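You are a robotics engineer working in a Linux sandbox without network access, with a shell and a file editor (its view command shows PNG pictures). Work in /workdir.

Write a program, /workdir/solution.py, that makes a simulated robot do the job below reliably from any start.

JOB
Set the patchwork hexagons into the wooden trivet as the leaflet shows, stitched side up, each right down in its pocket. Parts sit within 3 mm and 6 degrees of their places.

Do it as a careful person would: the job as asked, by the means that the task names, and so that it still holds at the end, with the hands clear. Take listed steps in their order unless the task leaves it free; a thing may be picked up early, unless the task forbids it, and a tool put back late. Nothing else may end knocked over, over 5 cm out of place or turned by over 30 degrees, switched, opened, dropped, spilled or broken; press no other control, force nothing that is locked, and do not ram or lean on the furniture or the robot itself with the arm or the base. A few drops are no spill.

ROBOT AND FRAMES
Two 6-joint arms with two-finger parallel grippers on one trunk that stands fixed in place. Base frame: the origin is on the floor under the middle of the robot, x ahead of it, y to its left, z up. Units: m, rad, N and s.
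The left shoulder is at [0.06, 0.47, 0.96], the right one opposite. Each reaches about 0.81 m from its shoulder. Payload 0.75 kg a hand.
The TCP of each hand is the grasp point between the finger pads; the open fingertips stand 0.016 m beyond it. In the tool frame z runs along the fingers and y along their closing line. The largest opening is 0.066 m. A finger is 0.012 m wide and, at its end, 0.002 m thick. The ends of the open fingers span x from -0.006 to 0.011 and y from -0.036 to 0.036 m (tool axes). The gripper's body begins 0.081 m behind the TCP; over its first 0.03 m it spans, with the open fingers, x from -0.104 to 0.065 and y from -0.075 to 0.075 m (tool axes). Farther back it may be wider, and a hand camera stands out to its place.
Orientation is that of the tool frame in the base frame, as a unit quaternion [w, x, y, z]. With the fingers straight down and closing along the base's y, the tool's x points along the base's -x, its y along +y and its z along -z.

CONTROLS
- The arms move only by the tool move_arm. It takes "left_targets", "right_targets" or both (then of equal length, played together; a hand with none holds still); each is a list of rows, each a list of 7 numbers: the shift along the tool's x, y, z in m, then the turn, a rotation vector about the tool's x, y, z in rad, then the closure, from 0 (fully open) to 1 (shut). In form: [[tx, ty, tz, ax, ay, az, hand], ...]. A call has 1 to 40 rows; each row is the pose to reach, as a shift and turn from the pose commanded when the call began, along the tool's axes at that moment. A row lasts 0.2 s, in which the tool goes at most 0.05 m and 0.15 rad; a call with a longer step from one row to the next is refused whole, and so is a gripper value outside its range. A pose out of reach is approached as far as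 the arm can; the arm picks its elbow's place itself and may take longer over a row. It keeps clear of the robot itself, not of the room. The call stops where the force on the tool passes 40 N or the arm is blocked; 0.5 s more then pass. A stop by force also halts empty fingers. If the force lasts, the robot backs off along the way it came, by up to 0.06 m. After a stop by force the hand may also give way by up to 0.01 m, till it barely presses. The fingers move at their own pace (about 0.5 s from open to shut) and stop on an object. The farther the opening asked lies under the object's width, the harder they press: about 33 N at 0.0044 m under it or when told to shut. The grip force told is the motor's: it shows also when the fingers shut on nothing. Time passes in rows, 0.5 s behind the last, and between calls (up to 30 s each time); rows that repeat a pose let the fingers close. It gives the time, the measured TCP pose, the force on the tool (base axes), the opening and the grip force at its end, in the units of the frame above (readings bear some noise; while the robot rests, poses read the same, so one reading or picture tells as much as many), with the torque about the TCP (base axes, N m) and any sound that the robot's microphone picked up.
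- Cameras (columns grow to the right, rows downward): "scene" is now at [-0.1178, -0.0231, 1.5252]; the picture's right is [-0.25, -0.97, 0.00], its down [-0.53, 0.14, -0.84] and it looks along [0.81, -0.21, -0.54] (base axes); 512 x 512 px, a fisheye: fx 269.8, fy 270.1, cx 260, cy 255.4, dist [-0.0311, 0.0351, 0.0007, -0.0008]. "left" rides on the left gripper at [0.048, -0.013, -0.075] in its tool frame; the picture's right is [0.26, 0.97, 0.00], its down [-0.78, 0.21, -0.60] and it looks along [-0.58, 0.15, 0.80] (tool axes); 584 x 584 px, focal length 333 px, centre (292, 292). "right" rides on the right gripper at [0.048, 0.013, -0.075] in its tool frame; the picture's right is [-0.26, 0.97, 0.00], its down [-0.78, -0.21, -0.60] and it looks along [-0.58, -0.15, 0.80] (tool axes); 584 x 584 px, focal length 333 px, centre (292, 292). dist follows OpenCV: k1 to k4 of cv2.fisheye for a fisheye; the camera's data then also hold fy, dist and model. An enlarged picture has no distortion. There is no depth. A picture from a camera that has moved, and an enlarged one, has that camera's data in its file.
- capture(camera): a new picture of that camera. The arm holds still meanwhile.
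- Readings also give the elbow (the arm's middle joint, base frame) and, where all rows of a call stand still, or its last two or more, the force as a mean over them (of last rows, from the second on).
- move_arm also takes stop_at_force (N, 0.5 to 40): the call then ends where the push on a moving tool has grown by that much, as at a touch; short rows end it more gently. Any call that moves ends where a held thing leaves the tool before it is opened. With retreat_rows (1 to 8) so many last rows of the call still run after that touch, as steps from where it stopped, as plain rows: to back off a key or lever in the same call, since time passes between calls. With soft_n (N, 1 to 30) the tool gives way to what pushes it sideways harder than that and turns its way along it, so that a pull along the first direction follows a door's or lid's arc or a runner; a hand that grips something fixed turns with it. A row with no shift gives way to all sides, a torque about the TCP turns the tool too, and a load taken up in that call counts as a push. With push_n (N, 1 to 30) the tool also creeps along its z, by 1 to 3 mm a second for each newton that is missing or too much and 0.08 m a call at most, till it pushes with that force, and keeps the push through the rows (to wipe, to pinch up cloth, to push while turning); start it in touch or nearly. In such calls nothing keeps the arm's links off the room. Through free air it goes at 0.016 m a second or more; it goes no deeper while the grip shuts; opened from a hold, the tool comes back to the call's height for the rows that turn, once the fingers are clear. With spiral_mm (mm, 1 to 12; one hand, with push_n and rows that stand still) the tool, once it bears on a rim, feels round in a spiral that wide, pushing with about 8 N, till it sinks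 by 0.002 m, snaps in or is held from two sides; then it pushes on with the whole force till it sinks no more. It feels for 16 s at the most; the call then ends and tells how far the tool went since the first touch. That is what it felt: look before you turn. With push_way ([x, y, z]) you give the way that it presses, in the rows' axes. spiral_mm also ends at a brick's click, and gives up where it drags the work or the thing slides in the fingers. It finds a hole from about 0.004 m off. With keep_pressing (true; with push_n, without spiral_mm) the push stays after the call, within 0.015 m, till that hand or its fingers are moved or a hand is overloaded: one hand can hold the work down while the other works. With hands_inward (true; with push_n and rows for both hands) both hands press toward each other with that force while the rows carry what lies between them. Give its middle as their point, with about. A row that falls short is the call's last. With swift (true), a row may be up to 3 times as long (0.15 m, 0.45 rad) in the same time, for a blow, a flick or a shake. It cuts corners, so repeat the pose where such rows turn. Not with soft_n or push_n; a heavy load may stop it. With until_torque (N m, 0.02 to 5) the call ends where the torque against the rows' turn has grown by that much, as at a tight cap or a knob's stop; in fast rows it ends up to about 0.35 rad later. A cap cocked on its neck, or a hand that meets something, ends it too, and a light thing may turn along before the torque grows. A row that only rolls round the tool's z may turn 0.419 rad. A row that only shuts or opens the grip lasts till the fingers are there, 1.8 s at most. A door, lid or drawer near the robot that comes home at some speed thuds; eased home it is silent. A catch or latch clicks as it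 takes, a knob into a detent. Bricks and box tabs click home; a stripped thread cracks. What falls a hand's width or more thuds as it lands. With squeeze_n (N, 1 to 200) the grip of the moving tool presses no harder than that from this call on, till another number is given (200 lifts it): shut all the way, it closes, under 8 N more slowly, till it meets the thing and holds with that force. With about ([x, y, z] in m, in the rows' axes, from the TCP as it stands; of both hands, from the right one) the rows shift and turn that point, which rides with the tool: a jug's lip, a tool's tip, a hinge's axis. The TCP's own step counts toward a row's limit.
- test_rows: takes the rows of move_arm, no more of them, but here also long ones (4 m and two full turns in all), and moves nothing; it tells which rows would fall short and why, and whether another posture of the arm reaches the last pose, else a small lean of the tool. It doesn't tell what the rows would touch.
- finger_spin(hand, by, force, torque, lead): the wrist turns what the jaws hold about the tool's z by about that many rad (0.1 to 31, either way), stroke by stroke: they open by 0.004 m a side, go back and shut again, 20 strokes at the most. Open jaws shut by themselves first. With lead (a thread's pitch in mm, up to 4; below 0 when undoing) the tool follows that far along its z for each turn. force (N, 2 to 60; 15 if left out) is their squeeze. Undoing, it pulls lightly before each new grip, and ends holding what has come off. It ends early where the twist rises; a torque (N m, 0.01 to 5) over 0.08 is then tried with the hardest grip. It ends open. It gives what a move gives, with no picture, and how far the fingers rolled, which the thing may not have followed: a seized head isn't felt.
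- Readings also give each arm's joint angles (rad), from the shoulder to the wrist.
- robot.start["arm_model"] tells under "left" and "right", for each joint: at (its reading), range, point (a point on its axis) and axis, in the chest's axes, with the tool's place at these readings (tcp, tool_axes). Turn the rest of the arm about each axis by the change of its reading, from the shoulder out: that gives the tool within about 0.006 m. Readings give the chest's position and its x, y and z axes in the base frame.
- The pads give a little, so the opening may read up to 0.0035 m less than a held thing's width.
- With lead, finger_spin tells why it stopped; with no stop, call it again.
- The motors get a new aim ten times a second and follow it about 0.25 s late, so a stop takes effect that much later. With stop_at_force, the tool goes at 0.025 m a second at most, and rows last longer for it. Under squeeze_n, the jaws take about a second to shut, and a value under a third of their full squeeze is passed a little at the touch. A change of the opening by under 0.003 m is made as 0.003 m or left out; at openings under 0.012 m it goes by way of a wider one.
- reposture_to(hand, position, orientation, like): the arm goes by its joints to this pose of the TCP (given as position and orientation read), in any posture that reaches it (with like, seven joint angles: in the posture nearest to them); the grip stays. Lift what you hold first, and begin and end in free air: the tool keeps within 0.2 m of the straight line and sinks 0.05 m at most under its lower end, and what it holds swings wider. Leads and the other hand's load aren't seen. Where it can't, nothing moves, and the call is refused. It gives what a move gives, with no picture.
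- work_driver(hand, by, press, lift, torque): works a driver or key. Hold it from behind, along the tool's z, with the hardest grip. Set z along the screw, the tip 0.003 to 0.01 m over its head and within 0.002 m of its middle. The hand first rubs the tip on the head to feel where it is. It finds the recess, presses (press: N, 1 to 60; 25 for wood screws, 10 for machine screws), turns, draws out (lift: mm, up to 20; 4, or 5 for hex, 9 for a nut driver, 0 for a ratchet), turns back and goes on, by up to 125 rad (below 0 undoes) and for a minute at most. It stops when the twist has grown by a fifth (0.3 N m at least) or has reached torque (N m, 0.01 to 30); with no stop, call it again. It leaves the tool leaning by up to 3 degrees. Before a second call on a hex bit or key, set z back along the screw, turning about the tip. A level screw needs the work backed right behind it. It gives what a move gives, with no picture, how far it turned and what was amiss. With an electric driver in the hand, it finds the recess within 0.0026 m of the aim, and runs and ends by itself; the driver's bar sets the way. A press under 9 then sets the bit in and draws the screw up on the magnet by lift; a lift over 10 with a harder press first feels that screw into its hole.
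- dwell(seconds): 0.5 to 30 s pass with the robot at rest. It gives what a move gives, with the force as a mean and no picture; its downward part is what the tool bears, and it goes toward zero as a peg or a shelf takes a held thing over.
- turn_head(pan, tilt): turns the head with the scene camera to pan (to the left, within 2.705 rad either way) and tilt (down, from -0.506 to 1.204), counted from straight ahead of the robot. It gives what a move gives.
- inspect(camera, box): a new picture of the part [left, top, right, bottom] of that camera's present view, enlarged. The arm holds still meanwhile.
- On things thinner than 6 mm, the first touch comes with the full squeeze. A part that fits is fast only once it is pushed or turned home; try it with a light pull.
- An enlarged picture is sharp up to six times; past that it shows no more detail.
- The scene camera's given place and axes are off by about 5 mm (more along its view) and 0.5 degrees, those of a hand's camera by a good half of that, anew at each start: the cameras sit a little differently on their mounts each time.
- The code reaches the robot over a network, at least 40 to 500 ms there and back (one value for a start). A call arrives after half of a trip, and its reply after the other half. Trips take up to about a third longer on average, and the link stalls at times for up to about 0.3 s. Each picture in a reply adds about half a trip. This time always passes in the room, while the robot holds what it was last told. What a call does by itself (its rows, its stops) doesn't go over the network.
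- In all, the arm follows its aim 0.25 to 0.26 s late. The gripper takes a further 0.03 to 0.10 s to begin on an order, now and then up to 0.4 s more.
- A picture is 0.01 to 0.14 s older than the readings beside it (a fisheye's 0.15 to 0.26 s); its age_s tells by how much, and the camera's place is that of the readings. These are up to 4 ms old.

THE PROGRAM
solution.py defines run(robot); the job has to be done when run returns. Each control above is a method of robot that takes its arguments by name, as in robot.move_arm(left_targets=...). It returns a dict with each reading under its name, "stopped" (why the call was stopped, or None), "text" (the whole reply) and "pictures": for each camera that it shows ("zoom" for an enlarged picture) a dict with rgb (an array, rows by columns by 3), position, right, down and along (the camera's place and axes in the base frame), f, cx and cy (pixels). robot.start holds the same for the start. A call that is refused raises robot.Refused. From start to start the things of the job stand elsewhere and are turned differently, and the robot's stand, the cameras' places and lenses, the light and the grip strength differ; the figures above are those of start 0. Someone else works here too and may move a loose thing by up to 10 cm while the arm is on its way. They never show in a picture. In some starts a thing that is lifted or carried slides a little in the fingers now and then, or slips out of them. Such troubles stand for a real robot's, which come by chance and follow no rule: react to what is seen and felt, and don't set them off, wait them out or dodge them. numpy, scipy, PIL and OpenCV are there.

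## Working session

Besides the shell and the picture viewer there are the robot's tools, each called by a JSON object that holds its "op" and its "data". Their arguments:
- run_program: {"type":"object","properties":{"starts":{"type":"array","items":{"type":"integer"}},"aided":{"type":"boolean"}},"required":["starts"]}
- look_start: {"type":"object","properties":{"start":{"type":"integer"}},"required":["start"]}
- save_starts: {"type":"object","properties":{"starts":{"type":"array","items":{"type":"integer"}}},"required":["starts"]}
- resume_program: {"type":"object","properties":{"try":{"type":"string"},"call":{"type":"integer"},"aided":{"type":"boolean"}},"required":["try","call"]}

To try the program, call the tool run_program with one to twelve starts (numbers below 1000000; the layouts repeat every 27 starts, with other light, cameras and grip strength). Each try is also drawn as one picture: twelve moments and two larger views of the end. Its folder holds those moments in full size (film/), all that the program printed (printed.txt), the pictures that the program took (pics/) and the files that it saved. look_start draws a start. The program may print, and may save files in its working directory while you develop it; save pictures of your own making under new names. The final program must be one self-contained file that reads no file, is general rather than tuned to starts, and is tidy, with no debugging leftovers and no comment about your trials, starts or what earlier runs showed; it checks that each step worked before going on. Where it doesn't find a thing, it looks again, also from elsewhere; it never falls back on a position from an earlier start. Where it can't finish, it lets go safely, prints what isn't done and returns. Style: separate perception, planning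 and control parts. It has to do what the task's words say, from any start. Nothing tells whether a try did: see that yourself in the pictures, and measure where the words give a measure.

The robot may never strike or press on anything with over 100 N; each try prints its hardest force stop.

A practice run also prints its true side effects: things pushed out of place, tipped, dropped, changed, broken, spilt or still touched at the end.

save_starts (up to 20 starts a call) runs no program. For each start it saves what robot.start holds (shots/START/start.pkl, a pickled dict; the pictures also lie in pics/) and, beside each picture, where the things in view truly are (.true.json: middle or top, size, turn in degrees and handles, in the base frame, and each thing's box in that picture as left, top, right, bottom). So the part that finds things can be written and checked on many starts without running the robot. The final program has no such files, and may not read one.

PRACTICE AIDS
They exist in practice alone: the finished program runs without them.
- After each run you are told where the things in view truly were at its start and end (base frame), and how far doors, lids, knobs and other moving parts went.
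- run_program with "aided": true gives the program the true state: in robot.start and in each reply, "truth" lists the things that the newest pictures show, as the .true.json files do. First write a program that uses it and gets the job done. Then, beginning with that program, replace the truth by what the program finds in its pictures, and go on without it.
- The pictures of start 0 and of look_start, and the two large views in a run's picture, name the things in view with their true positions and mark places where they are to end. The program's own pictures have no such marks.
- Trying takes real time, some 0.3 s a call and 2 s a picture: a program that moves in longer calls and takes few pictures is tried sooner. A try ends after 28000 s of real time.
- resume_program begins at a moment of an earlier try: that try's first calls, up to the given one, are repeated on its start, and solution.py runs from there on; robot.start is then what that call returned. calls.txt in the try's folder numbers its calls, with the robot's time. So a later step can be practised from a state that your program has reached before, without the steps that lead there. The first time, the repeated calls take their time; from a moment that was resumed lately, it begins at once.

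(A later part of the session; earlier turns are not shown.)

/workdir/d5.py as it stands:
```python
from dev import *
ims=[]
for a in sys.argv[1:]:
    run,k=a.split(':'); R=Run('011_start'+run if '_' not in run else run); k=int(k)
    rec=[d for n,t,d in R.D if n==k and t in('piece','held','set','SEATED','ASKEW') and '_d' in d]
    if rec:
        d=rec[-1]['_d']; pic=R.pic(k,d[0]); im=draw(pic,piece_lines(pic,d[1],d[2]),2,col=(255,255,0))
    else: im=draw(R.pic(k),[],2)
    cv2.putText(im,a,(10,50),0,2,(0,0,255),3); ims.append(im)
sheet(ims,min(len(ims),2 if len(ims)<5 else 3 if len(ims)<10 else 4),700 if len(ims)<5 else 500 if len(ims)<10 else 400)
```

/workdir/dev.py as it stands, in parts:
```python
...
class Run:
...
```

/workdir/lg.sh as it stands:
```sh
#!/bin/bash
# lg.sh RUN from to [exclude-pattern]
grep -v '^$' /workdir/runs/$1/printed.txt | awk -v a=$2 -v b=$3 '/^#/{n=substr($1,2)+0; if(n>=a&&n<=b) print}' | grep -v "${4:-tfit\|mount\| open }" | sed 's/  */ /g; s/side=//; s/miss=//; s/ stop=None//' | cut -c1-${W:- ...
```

```bash
cd /workdir; export OMP_NUM_THREADS=1; cat > d10.py <<'E'
from dev import *
for run,calls in (('013_start30',[205]),('013_start45',[82]),('013_start49',[91,92])):
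    R=Run(run)
    for n,t,d in R.D:
        if t=='call' and d['n'] in calls: print(run,d['n'],[l for l in d['reply']['text'].split('\n') if not l.startswith(('left_','right_','chest','head'))])
R=Run('013_start45'); k=0
for i,(n,t,d) in enumerate(R.D):
    if t=='STOP' and n>80 and k<2:
        k+=1; r=R.D[i-1][2]['reply']; print(n,r['left_joint angles'],r['left_elbow'],r['left_contact_force'],[l for l in r['text'].split('\n') if not l.startswith(('left_','right_','chest','head'))])
R=Run('013_start30')
for n,t,d in R.D:
    if t=='call' and 226<=d['n']<=231 and d['name']=='move_arm':
        r=d['reply']; print(d['n'],r['t'],r['right_position'],r['right_contact_force'],r['right_opening'],np.round(d['kw']['right_targets'],4).tolist() if d['n']==230 else '')
E
python d10.py | cut -c1-700; ./lg.sh 013_start45 30 38 | cut -c1-130;  python d5.py 013_start30:87 013_start30:88 013_start45:82 013_start30:77
```

```text
013_start30 205 ['t: 285.5', "left hand out of reach, approached as far as the arm can: row 1 (row 1: the arm would meet the robot's body; short by 0.02 m and 0.017 rad)", "left joints allow a turn about the tool's z of: [1.222, 0.0]"]
013_start45 82 ['t: 130.8', "right hand out of reach, approached as far as the arm can: row 3 (row 3: the arm would meet the robot's body; short by 0.004 m and 0.0 rad)", "right joints allow a turn about the tool's z of: [4.538, -1.571]"]
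013_start49 91 ['t: 127.8', "right hand out of reach, approached as far as the arm can: row 3 (row 3: the arm would meet the robot's body; short by 0.006 m and 0.0 rad)", "right joints allow a turn about the tool's z of: [4.363, 0.0]"]
013_start49 92 ['t: 128.6', "right hand out of reach, approached as far as the arm can: row 1 (row 1: the arm would meet the robot's body; short by 0.015 m and 0.017 rad)", "right joints allow a turn about the tool's z of: [4.363, 0.0]"]
82 [1.285, 0.84, 0.0, 1.213, -0.585, 0.789, -1.977] [0.1341, 0.218, 1.1161] [-5.3, 11.3, 13.5] ['t: 316.9', "left hand out of reach, approached as far as the arm can: row 3 (row 3: the arm would meet the robot's body; short by 0.009 m and 0.0 rad)", "left joints allow a turn about the tool's z of: [1.047, -0.175]"]
86 [1.292, 0.829, 0.0, 1.227, -0.623, 0.782, -1.948] [0.1321, 0.2191, 1.119] [-2.4, 8.2, 8.5] ['t: 334.4', "left hand out of reach, approached as far as the arm can: row 2 (row 2: the arm would meet the robot's body; short by 0.008 m and 0.017 rad)", "left joints allow a turn about the tool's z of: [1.047, -4.887]"]
226 318.0 [0.4041, 0.0984, 0.7935] [-0.9, -2.6, 0.3] 0.0452 
228 321.9 [0.4065, 0.0984, 0.7858] [-2.3, -2.5, -1.5] 0.0452 
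230 323.4 [0.4062, 0.0983, 0.7866] [2.7, 3.5, 0.4] 0.0491 [[-0.0009, -0.0001, -0.0007, -0.0013, -0.0013, 0.0033, 1.0], [-0.0009, -0.0001, -0.0007, -0.0013, -0.0013, 0.0033, 0.2576], [-0.0009, -0.0001, -0.0007, -0.0013, -0.0013, 0.0033, 0.2576]]
231 325.6 [0.4094, 0.1021, 0.8439] [3.0, 3.8, -0.2] 0.0659 
#30 check worst=0.6733 low=0.6068
#30 survey tv=[0.459 0.101] yaw=-0.2 q=0.7701 p=r1.30 p1.30 p1.16~ b1.43 b1.37 b1.23~ b1.22~ g1.31~ g1.28 g1.23 g1.14~ spots=130
#30 PLAN right lean=28.0 pocket=None cost=1.5449 at=[ 0.463 -0.172 0.765] col=red
#30 swing r t=114.1
#31 piece d=[ 0.8 0.7 -0.2 | -0.1 -0.2 -2.3] sc=0.8499 st=0.9274
#31 move r n=4 err=[ 0.2 0.5 2.3 | 0.3 0.0 0.1] o=0.0659
#32 piece d=[ -0.4 -0.5 0.4 | -0.1 -0.3 -0.1] sc=0.8564 st=0.9564
#32 move r n=2 err=[ 0.7 0.2 0.1 | 0.2 0.0 -0.1] o=0.0659
#32 move r n=2 err=[ -0.1 0.7 0.5 | 0.0 -0.0 0.1] o=0.0659
#32 straddle off=[-0.7 -0.1 0.5]
#32 shut o=0.0451
#33 held slip=[ -0.8 0.5 0.8 | 0.3 -0.5 0.0] sc=0.8422 st=0.9426 heel=[ 0.1 -1.1 -6.5]
#33 move r n=3 err=[ -1.5 0.4 -2.7 | 0.0 0.3 0.0] o=0.0451
#33 move r n=12 err=[ -1.3 -0.4 -2.0 | -0.2 0.2 -0.1] o=0.0451
#34 held slip=[ 0.0 0.0 0.0 | -0.1 0.1 0.1] sc=0.8947 st=0.9747 heel=[ 0.1 -1.1 -6.6]
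#34 STOP text=t: 130.8 left_position: [0.2802, 0.5902, 1.0] left_orientation: [0.0, -0.247, 0.969, 0.0] left_contact_force: [0.7, 
#34 move r n=4 err=[ 0.9 -0.3 8.8 | 0.1 -0.0 0.1] o=0.0451
#34 STOP text=t: 131.8 left_position: [0.2802, 0.5902, 1.0] left_orientation: [0.0, -0.247, 0.969, 0.0] left_contact_force: [0.4, 
#34 move r n=2 err=[ 0.9 -0.3 21.8 | 0.1 -0.0 0.1] o=0.0451
#34 move r n=3 err=[ 0.9 2.5 4.9 | 0.8 -0.3 -0.1] o=0.0659
#34 swing r t=138.1
#36 check worst=0.6918 low=0.5809
#36 survey tv=[0.459 0.101] yaw=-0.2 q=0.7666 p=r1.28 p1.24 p1.21~ b1.42 b1.37 b1.26~ b1.22~ g1.30~ g1.26 g1.23 g1.14~ spots=128
#36 PLAN left lean=28.0 pocket=(0, 1) cost=0.01 at=[ 0.329 -0.023 0.765] col=red
#36 swing l t=142.6
#37 piece d=[ -1.1 -7.8 4.7 | -0.8 0.2 -1.1] sc=0.8558 st=0.9672
#37 move l n=4 err=[ -0.8 2.1 -0.3 | 0.2 0.1 0.1] o=0.0659
#38 piece d=[ 1.6 0.4 0.5 | -0.8 0.6 0.1] sc=0.9239 st=0.99
#38 move l n=2 err=[ 1.5 -0.8 2.5 | -0.3 -0.3 0.2] o=0.0659
#38 move l n=2 err=[ 0.2 -0.6 0.7 | -0.0 -0.2 -0.3] o=0.0659
#38 straddle off=[-0.4 0.4 0.7]
#38 shut o=0.0451
```

View /workdir/my/a.png

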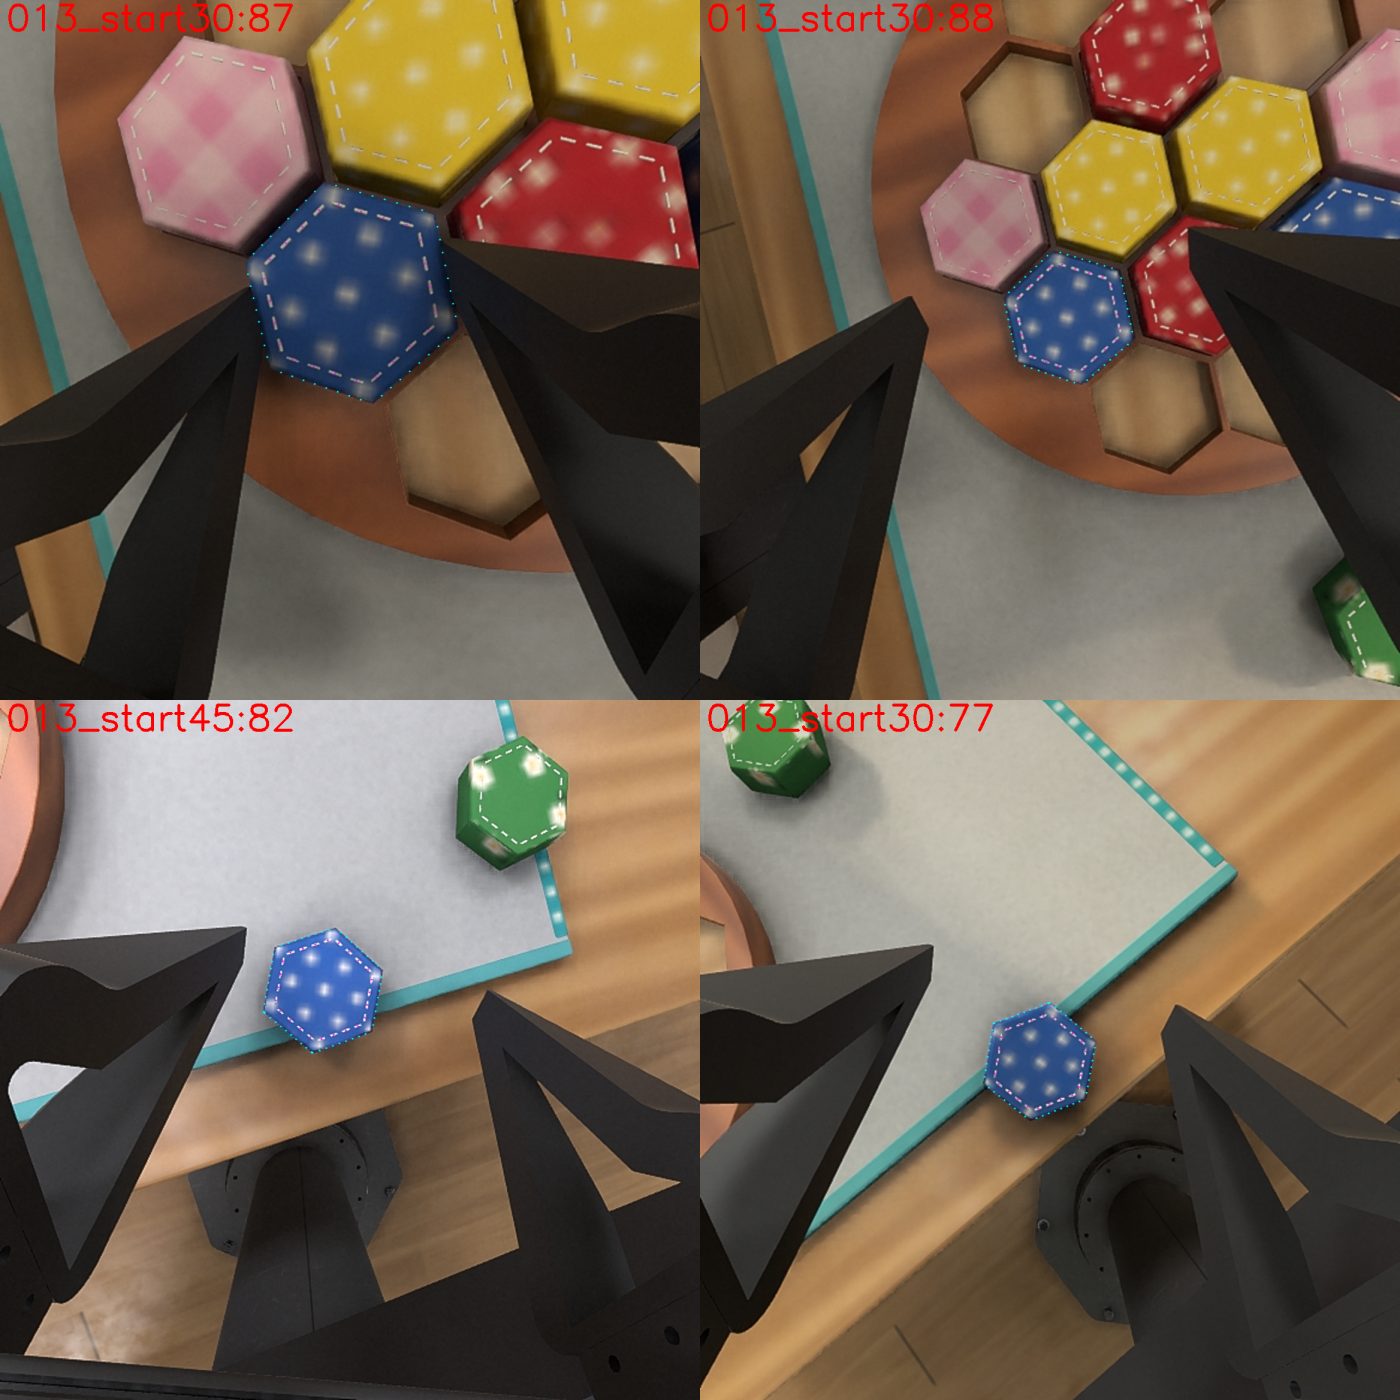

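```bash
cd /workdir && ls && wc -l src/*.py && cat src/a_geometry.py src/d_planning.py
```

```text
an1.py
base.py
build.py
ck.py
d1.py
d10.py
d2.py
d3.py
d4.py
d5.py
d6.py
d7.py
d8.py
d9.py
dev.py
devhead.py
e1.py
e2.py
ed.py
ev.py
exp1.py
fl.py
geo1.py
geo2.py
lag1.py
lg.sh
lv.py
mkres.py
mkset.py
mont.py
my
ov.py
pics
pk.py
pk2.py
runs
set011.pkl
sh.py
sh2.py
sh3.py
shots
solution.py
src
src_v1
src_v2
start0
stat1.py
t1.py
t2.py
t3.py
t4.py
t5.py
t6.py
t7.py
t8.py
t9.py
x_two.py
  143 src/a_geometry.py
  249 src/b_vision.py
  271 src/c_scene.py
  210 src/d_planning.py
  146 src/e_control.py
  337 src/f_job.py
 1356 total
"""Set the patchwork hexagons into the wooden trivet, in the leaflet's order.

The head camera surveys the table. Each hexagon is then taken and set with a leaning hand whose camera
looks down on it; models of the hexagons and the trivet are fitted to its pictures to steer the hand.
"""
import itertools

import cv2
import numpy as np
from scipy.spatial.transform import Rotation

# ======================================================================================================
# What is known of the things and of the hand (m, rad)
# ======================================================================================================

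TABLE_Z, BOARD_Z, TRIVET_Z = 0.740, 0.748, 0.765      # heights of the three tops
TRIVET_RADIUS = 0.125
PITCH, POCKET_WIDTH, POCKET_DEPTH = 0.0502, 0.0472, 0.007
PIECE_WIDTH, PIECE_HEIGHT, PIECE_BEVEL, STITCH_RING = 0.046, 0.017, 0.0015, 0.0187

# The leaflet's steps: a colour and its pockets (pitches toward the handle, columns to the left).
LEAFLET = [("yellow", [(0.5, 0), (-0.5, 0)]),
           ("red", [(0, 1), (0, -1)]),
           ("pink", [(1.5, 0), (-1.5, 0)]),
           ("blue", [(1, 1), (1, -1), (-1, 1), (-1, -1)]),
           ("green", [(0.5, 2), (0.5, -2), (-0.5, 2), (-0.5, -2)])]
COLOUR_OF = {pocket: colour for colour, pockets in LEAFLET for pocket in pockets}
COLOURS = [colour for colour, _ in LEAFLET]

# A finger in the tool frame, y counted from its pad: the two corners and the thickness of its tip, and the
# directions of the edges that run back from there.
FINGER_TOE, FINGER_HEEL, FINGER_TIP = np.array([0.0083, 0, 0.0161]), np.array([-0.0013, 0, 0.0161]), 0.0026
FINGER_BACK, FINGER_BELLY = np.array([0.2063, 0.4202, -1]), np.array([-0.3549, 0.0973, -1])
CAMERA_PLACE = np.array([0.048, 0.013, -0.075])       # in the right tool frame; mirrored on the left
FULL_OPENING, RELEASE_OPENING, PRESS_OPENING = 0.066, 0.049, 0.02
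GRIP_DEPTH = 0.0065                                   # of the fingertips under a held hexagon's top
SQUEEZE = 18.0                                        # N

SIXTH = np.pi / 3
UP = np.array([0.0, 0.0, 1.0])
FLATS = np.array([[np.cos(k * SIXTH), np.sin(k * SIXTH), 0.0] for k in range(6)])


# ======================================================================================================
# Geometry. A pose is a 4 x 4 matrix. A hexagon's frame lies in the middle of its top, x across two flats.
# ======================================================================================================

def turn(vector):
    return cv2.Rodrigues(np.asarray(vector, float))[0]


def turn_vector(rotation):
    return Rotation.from_matrix(rotation).as_rotvec()


def pose(position=(0, 0, 0), rotation=np.eye(3)):
    matrix = np.eye(4)
    matrix[:3, :3], matrix[:3, 3] = rotation, position
    return matrix


def level_pose(x, y, z, yaw):
    return pose([x, y, z], turn(UP * yaw))


def inverse(frame):
    return pose(-frame[:3, :3].T @ frame[:3, 3], frame[:3, :3].T)


def carry(frame, points):
    return np.asarray(points, float) @ frame[:3, :3].T + frame[:3, 3]


def shifted(frame, x, y, z):
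    """The frame moved along its own axes."""
    return frame @ pose([x, y, z])


def nudged(frame, step):
    """The frame shifted by step[:3] and turned about its own origin by step[3:], in the outer axes."""
    return pose(frame[:3, 3] + step[:3], turn(step[3:]) @ frame[:3, :3])


def difference(frame, other):
    """The step that nudges other onto frame."""
    return np.r_[frame[:3, 3] - other[:3, 3], turn_vector(frame[:3, :3] @ other[:3, :3].T)]


def raised(frame, height):
    return pose(frame[:3, 3] + UP * height, frame[:3, :3])


def yaw_of(frame):
    return np.arctan2(frame[1, 0] - frame[0, 1], frame[0, 0] + frame[1, 1])


def tilt_of(frame):
    return np.arccos(np.clip(frame[2, 2], -1, 1))


def distance(frame, other):
    """Distance of two frames as seen from above."""
    return np.linalg.norm(frame[:2, 3] - other[:2, 3])


def spun(frame, sixths):
    return frame @ level_pose(0, 0, 0, sixths * SIXTH)


def spun_like(frame, other):
    """Of a hexagon's six equal frames, the one nearest to other."""
    return spun(frame, round(yaw_of(inverse(frame) @ other) / SIXTH))


def unit(vectors):
    return vectors / np.maximum(np.linalg.norm(vectors, axis=-1, keepdims=True), 1e-12)


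def ramp(values, low, high):
    return np.clip((values - low) / (high - low), 0, 1)


def hexagon(width, z=0.0):
    return (FLATS + np.roll(FLATS, -1, axis=0)) * width / 3 + UP * z


def pocket_middle(pocket):
    return np.array([pocket[0] * PITCH, pocket[1] * PITCH * np.sin(SIXTH), 0.0])


def seat(trivet, pocket):
    """Pose of a hexagon that sits right down in this pocket."""
    return trivet @ pose(pocket_middle(pocket) + UP * (PIECE_HEIGHT - POCKET_DEPTH))


def seats_of(trivet, pockets):
    return {pocket: seat(trivet, pocket) for pocket in pockets}


PIECE_CORNERS = np.vstack([hexagon(PIECE_WIDTH - 2 * PIECE_BEVEL), hexagon(PIECE_WIDTH, -PIECE_BEVEL),
                           hexagon(PIECE_WIDTH, PIECE_BEVEL - PIECE_HEIGHT),
                           hexagon(PIECE_WIDTH - 2 * PIECE_BEVEL, -PIECE_HEIGHT)])
SEATED_CORNERS = np.vstack([PIECE_CORNERS[:12], hexagon(PIECE_WIDTH, POCKET_DEPTH - PIECE_HEIGHT - 0.0005)])


# ======================================================================================================
# Planning: the arms' kinematics, grips, and the choice of the next move
# ======================================================================================================

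LEANS = np.radians([15, 22, 28, 33, 37, 40, 42, 44])  # of the fingers from the vertical; far pockets need much
WAYS = (-1, 1)                                        # round which the wrist may have rolled
MOST_STRAIN = 4.0
RELAY_COST = 1.5                                      # of setting a hexagon down on the way, to grip it anew

# Small turns by which a hand may miss a hexagon's own axes where that eases the arm: entering a pocket, taking.
POCKET_EASES = np.array([[0, 0, 0]] + [[size * np.cos(angle), size * np.sin(angle), yaw] for size in (0.04, 0.08)
                                       for angle in np.arange(8) * np.pi / 4 for yaw in (0, -0.02, 0.02)])
TAKE_EASES = np.array([[0, tilt, yaw] for tilt in (0, -0.05, 0.05, -0.1, 0.1) for yaw in (0, -0.06, 0.06)])


def eased_frames(eases):
    """The turns as poses, and their costs."""
    return np.array([pose(rotation=turn(ease)) for ease in eases]), np.abs(eases) @ [5, 5, 8]


class Chain:
    """An arm's kinematics: waist, shoulder, elbow, and a wrist of three joints that meet in one point.

    Joints that read mirrored on one arm are counted the same way round on both.
    """

    MOVING = [0, 1, 3, 4, 5, 6]

    def __init__(self, start, side):
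        model = start["arm_model"][side]
        shoulder, elbow, wrist = (np.array(model["point"][k]) for k in (1, 3, 5))
        self.base = pose(start["chest position"], np.transpose(start["chest axes"])) @ pose(shoulder)
        self.upper, self.fore, self.hand = np.linalg.norm([elbow - shoulder, wrist - elbow, model["tcp"] - wrist], axis=1)
        self.crook = np.arcsin((elbow - shoulder) @ np.cross(model["axis"][1], UP) / self.upper) - model["at"][1]
        mirror = np.sign(model["axis"][0][2])
        self.signs = np.array([mirror, 1, 1, mirror, 1, mirror])
        self.low, self.high = np.array(model["range"])[self.MOVING].T
        self.low[2] = self.crook + 0.09               # the elbow doesn't straighten any further
        self.sight = np.zeros(6)                      # from the trivet as the head sees it to where this arm finds it

    def tool(self, joints):
        waist, shoulder, elbow, twist, bend, roll = joints
        frame = self.base @ pose(rotation=turn([0, 0, waist]))
        for pitch, length in ((shoulder + self.crook, self.upper), (elbow - self.crook, self.fore)):
            frame = shifted(frame @ pose(rotation=turn([0, pitch, 0])), 0, 0, length)
        wrist = turn([0, 0, twist]) @ turn([0, bend, 0]) @ turn([0, 0, roll])
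        return shifted(frame @ pose(rotation=wrist), 0, 0, self.hand)

    def wrist(self, tools):
        """Bearing, horizontal distance and height of the wrist as seen from the shoulder."""
        x, y, z = np.moveaxis((inverse(self.base) @ tools @ [0, 0, -self.hand, 1])[..., :3], -1, 0)
        return np.array([np.arctan2(y, x), np.hypot(x, y), z])

    def joints(self, tools, way=0):
        """The joints for a pose of the tool, or for an array of poses; beyond reach, those of the stretched arm.

        With a way (1 or -1), the wrist has rolled that way round, if need be by more than half a turn.
        """
        waist, out, up = self.wrist(tools)
        cosine = (out ** 2 + up ** 2 - self.upper ** 2 - self.fore ** 2) / (2 * self.upper * self.fore)
        fold = np.arccos(np.clip(cosine, -1, 1))
        slope = np.arctan2(out, up) - np.arctan2(self.fore * np.sin(fold), self.upper + self.fore * np.cos(fold))
        back = Rotation.from_euler("YZ", -np.c_[np.ravel(slope + fold), np.ravel(waist)]).as_matrix()
        rest = back.reshape(tools.shape[:-2] + (3, 3)) @ self.base[:3, :3].T @ tools[..., :3, :3]
        roll = np.arctan2(rest[..., 2, 1], -rest[..., 2, 0])
        return np.stack([waist, slope - self.crook, fold + self.crook, np.arctan2(rest[..., 1, 2], rest[..., 0, 2]),
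                         np.arccos(np.clip(rest[..., 2, 2], -1, 1)), roll + 2 * np.pi * way * (roll * way < -np.pi / 2)], -1)

    def strain(self, tools, way=0):
        """A cost that grows from 0 as joints near their ends or stand straight, or as the hand leans inward."""
        _, shoulder, elbow, twist, bend, roll = np.moveaxis(self.joints(tools, way), -1, 0)
        room = np.array([(self.high[1] + 0.02 - shoulder) / 0.08, (elbow - self.low[2] - 0.03) / 0.35,
                         (self.high[3] - abs(twist)) / 0.6, (bend - 0.12) / 0.4, (self.high[4] - bend) / 0.3,
                         (self.high[5] - abs(roll)) / 0.25, (abs(roll) - 0.6) / 0.8])
        return (np.maximum(1 - room, 0) ** 2 + 12 * np.maximum(0.3 - room, 0)).sum(0)

    def eased(self, frame, hold, way, eases):
        """A hexagon's frame, turned a little if holding it so would strain the arm."""
        turns, costs = eased_frames(eases)
        return frame @ turns[np.argmin(self.strain(frame @ turns @ hold, way) + costs)]

    def rows(self, first, last):
        """Poses of the tool on the straight way of the joints from first to last, each within a row of the one before."""
        for count in itertools.count(1):
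            tools = [self.tool(joints) for joints in np.linspace(first, last, count + 1)]
            steps = np.reshape([difference(*pair) for pair in zip(tools[1:], tools)], (count, 2, 3))
            if (np.linalg.norm(steps, axis=2) < [0.045, 0.135]).all():
                return tools[1:]

    def sweep(self, start, end):
        """Poses from start to end, round the waist, as a function of the share. What is held level stays level."""
        first, last = self.wrist(start), self.wrist(end)
        twist = turn_vector(turn(UP * (first[0] - last[0])) @ end[:3, :3] @ start[:3, :3].T)

        def between(share):
            waist, out, up = first + share * (last - first)
            axes = turn(UP * (waist - first[0])) @ turn(share * twist) @ start[:3, :3]
            wrist = carry(self.base, [out * np.cos(waist), out * np.sin(waist), up])
            return shifted(pose(wrist, axes), 0, 0, self.hand)
        return between


def grip(lean, depth=GRIP_DEPTH):
    """The tool's pose in the frame of the hexagon that it holds by two flats, leaning toward the hexagon's y.

    The fingertips' heels lie by depth under the top. A strong lean is for reach, so they stop short of the middle.
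    """
    sine, cosine = np.sin(lean), np.cos(lean)
    axes = np.array([[0, 1, 0], [cosine, 0, sine], [sine, 0, -cosine]])
    return pose([0, -0.001 - 0.005 * ramp(lean, 0.55, 0.75), -depth] - axes @ FINGER_HEEL, axes)


def crowding(tools, opening, pieces, trivet):
    """For an array of tool poses, a cost that grows from 0 as the hand nears these hexagons, the trivet or the table."""
    lengths = np.array([0.0, 0.008, 0.016, 0.03])[:, None]
    finger = np.vstack([FINGER_TOE + [0, FINGER_TIP, 0] + lengths * FINGER_BACK, FINGER_HEEL + lengths * FINGER_BELLY])
    body = np.array([[x, y, z] for x, z in ((-0.0966, -0.0853), (-0.1064, -0.1062), (-0.07, -0.1)) for y in (0, 0.021)])
    half = np.vstack([finger + [0, opening / 2, 0], body])
    own, bulky = np.vstack([half, half * [1, -1, 1]]), np.tile(np.arange(len(half)) >= len(finger), 2)
    points = own @ np.swapaxes(tools[..., :3, :3], -1, -2) + tools[..., None, :3, 3]
    local = carry(inverse(trivet), points)
    gaps = np.minimum(points[..., 2] - np.where(bulky, BOARD_Z, TABLE_Z - 0.004),
                      np.maximum(np.hypot(local[..., 0], local[..., 1]) - TRIVET_RADIUS, local[..., 2]))
    for piece in pieces:
        local = carry(inverse(piece), points)
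        gaps = np.minimum(gaps, np.maximum((local @ FLATS.T).max(-1) - PIECE_WIDTH / 2, local[..., 2]))
    gaps = (gaps - 0.006 * bulky).min(-1)
    return 0.6 * ramp(gaps, 0.005, 0.0) + 400 * np.maximum(-gaps, 0)


class Holds:
    """The best ways to hold a hexagon at one pose, for each arm, way round of its wrist, and grip.

    costs has these three axes; frame() gives the hexagon's frame that goes with an entry.
    """

    def __init__(self, chains, grips, frame, opening, others, trivet, eases=np.zeros((1, 3))):
        turns, turn_costs = eased_frames(eases)
        self.frames = np.array([spun(frame, sixths) for sixths in range(6)])
        tools = (self.frames[:, None] @ turns)[:, :, None] @ grips
        near = [other for other in others if distance(other, frame) < 0.2]
        extra = crowding(tools[:, :1], opening, near, trivet) + turn_costs[:, None]
        costs = []
        for chain in chains.values():
            seen = nudged(frame, chain.sight * (distance(frame, trivet) < 0.2)) @ inverse(frame) @ tools
            way = np.sign(chain.joints(seen)[..., 5])
            strain = np.maximum(chain.strain(seen), chain.strain(pose(UP * 0.04) @ seen, way) - 0.5)
            cost = np.where(strain < MOST_STRAIN, strain + extra, np.inf)
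            costs.append([np.where(way == each, cost, np.inf).min(1) for each in WAYS])
        self.costs, self.choices = np.min(costs, axis=2), np.argmin(costs, axis=2)

    def frame(self, entry):
        return self.frames[self.choices[entry]]


class Move:
    """One hand takes a hexagon and sets it down: in a pocket or, with pocket None, on a free spot.

    hold is the tool's pose in the hexagon's frame, and source and goal are spun so that it applies to both.
    """

    def __init__(self, cost, side, way, hold, piece, source, goal, pocket):
        self.cost, self.side, self.way, self.hold, self.piece = cost, side, way, hold, piece
        self.source, self.goal, self.pocket = source, goal, pocket


class Planner:
    def __init__(self, chains):
        self.chains, self.sides = chains, list(chains)
        self.grips = np.array([grip(lean) for lean in LEANS])
        self.lean_costs = ((LEANS - np.radians(30)) / np.radians(20)) ** 2

    def next_move(self, world, pieces, pockets):
        """The best move toward getting one of these hexagons into one of these pockets, or None."""
        takes = []
        for piece in pieces:
            holds = Holds(self.chains, self.grips, piece.pose, FULL_OPENING, world.obstacles(piece), world.trivet, TAKE_EASES)
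            takes.append((piece, holds.costs + self.lean_costs, holds.frame))
        return self.best_move(world, takes, self.grips, pockets)

    def onward_move(self, world, move, pockets):
        """The best way on for the hexagon of a move, which the hand already holds."""
        costs = np.full((len(self.sides), len(WAYS), 1), np.inf)
        costs[self.sides.index(move.side), WAYS.index(move.way)] = 0
        return self.best_move(world, [(move.piece, costs, lambda entry: move.source)], move.hold[None], pockets)

    def best_move(self, world, takes, grips, pockets):
        def moves_to(holds, pocket, further=0.0):
            for piece, costs, source in takes:
                total = costs + holds.costs + further
                entry = np.unravel_index(total.argmin(), total.shape)
                yield Move(total[entry], self.sides[entry[0]], WAYS[entry[1]], grips[entry[2]],
                           piece, source(entry), holds.frame(entry), pocket)

        def pocket_holds(pocket, grips):
            goal = raised(seat(world.trivet, pocket), 0.004)
            return Holds(self.chains, grips, goal, PIECE_WIDTH, others, world.trivet, POCKET_EASES)

        others = world.obstacles(*(take[0] for take in takes))
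        moves = [move for pocket in pockets for move in moves_to(pocket_holds(pocket, grips), pocket)]
        if min(move.cost for move in moves) > RELAY_COST:
            sets = np.min([pocket_holds(pocket, self.grips).costs for pocket in pockets], axis=0) + self.lean_costs
            for spot, yaw in itertools.product(world.spots, np.radians([0, 15, 30, 45])):
                relay = (level_pose(*spot, yaw), FULL_OPENING, world.obstacles(), world.trivet)
                again = Holds(self.chains, self.grips, *relay)
                holds = again if grips is self.grips else Holds(self.chains, grips, *relay)
                moves += moves_to(holds, None, RELAY_COST + min((again.costs + sets).min(), 10 + again.costs.min()))
        return min((move for move in moves if move.cost < np.inf), key=lambda move: move.cost, default=None)
```

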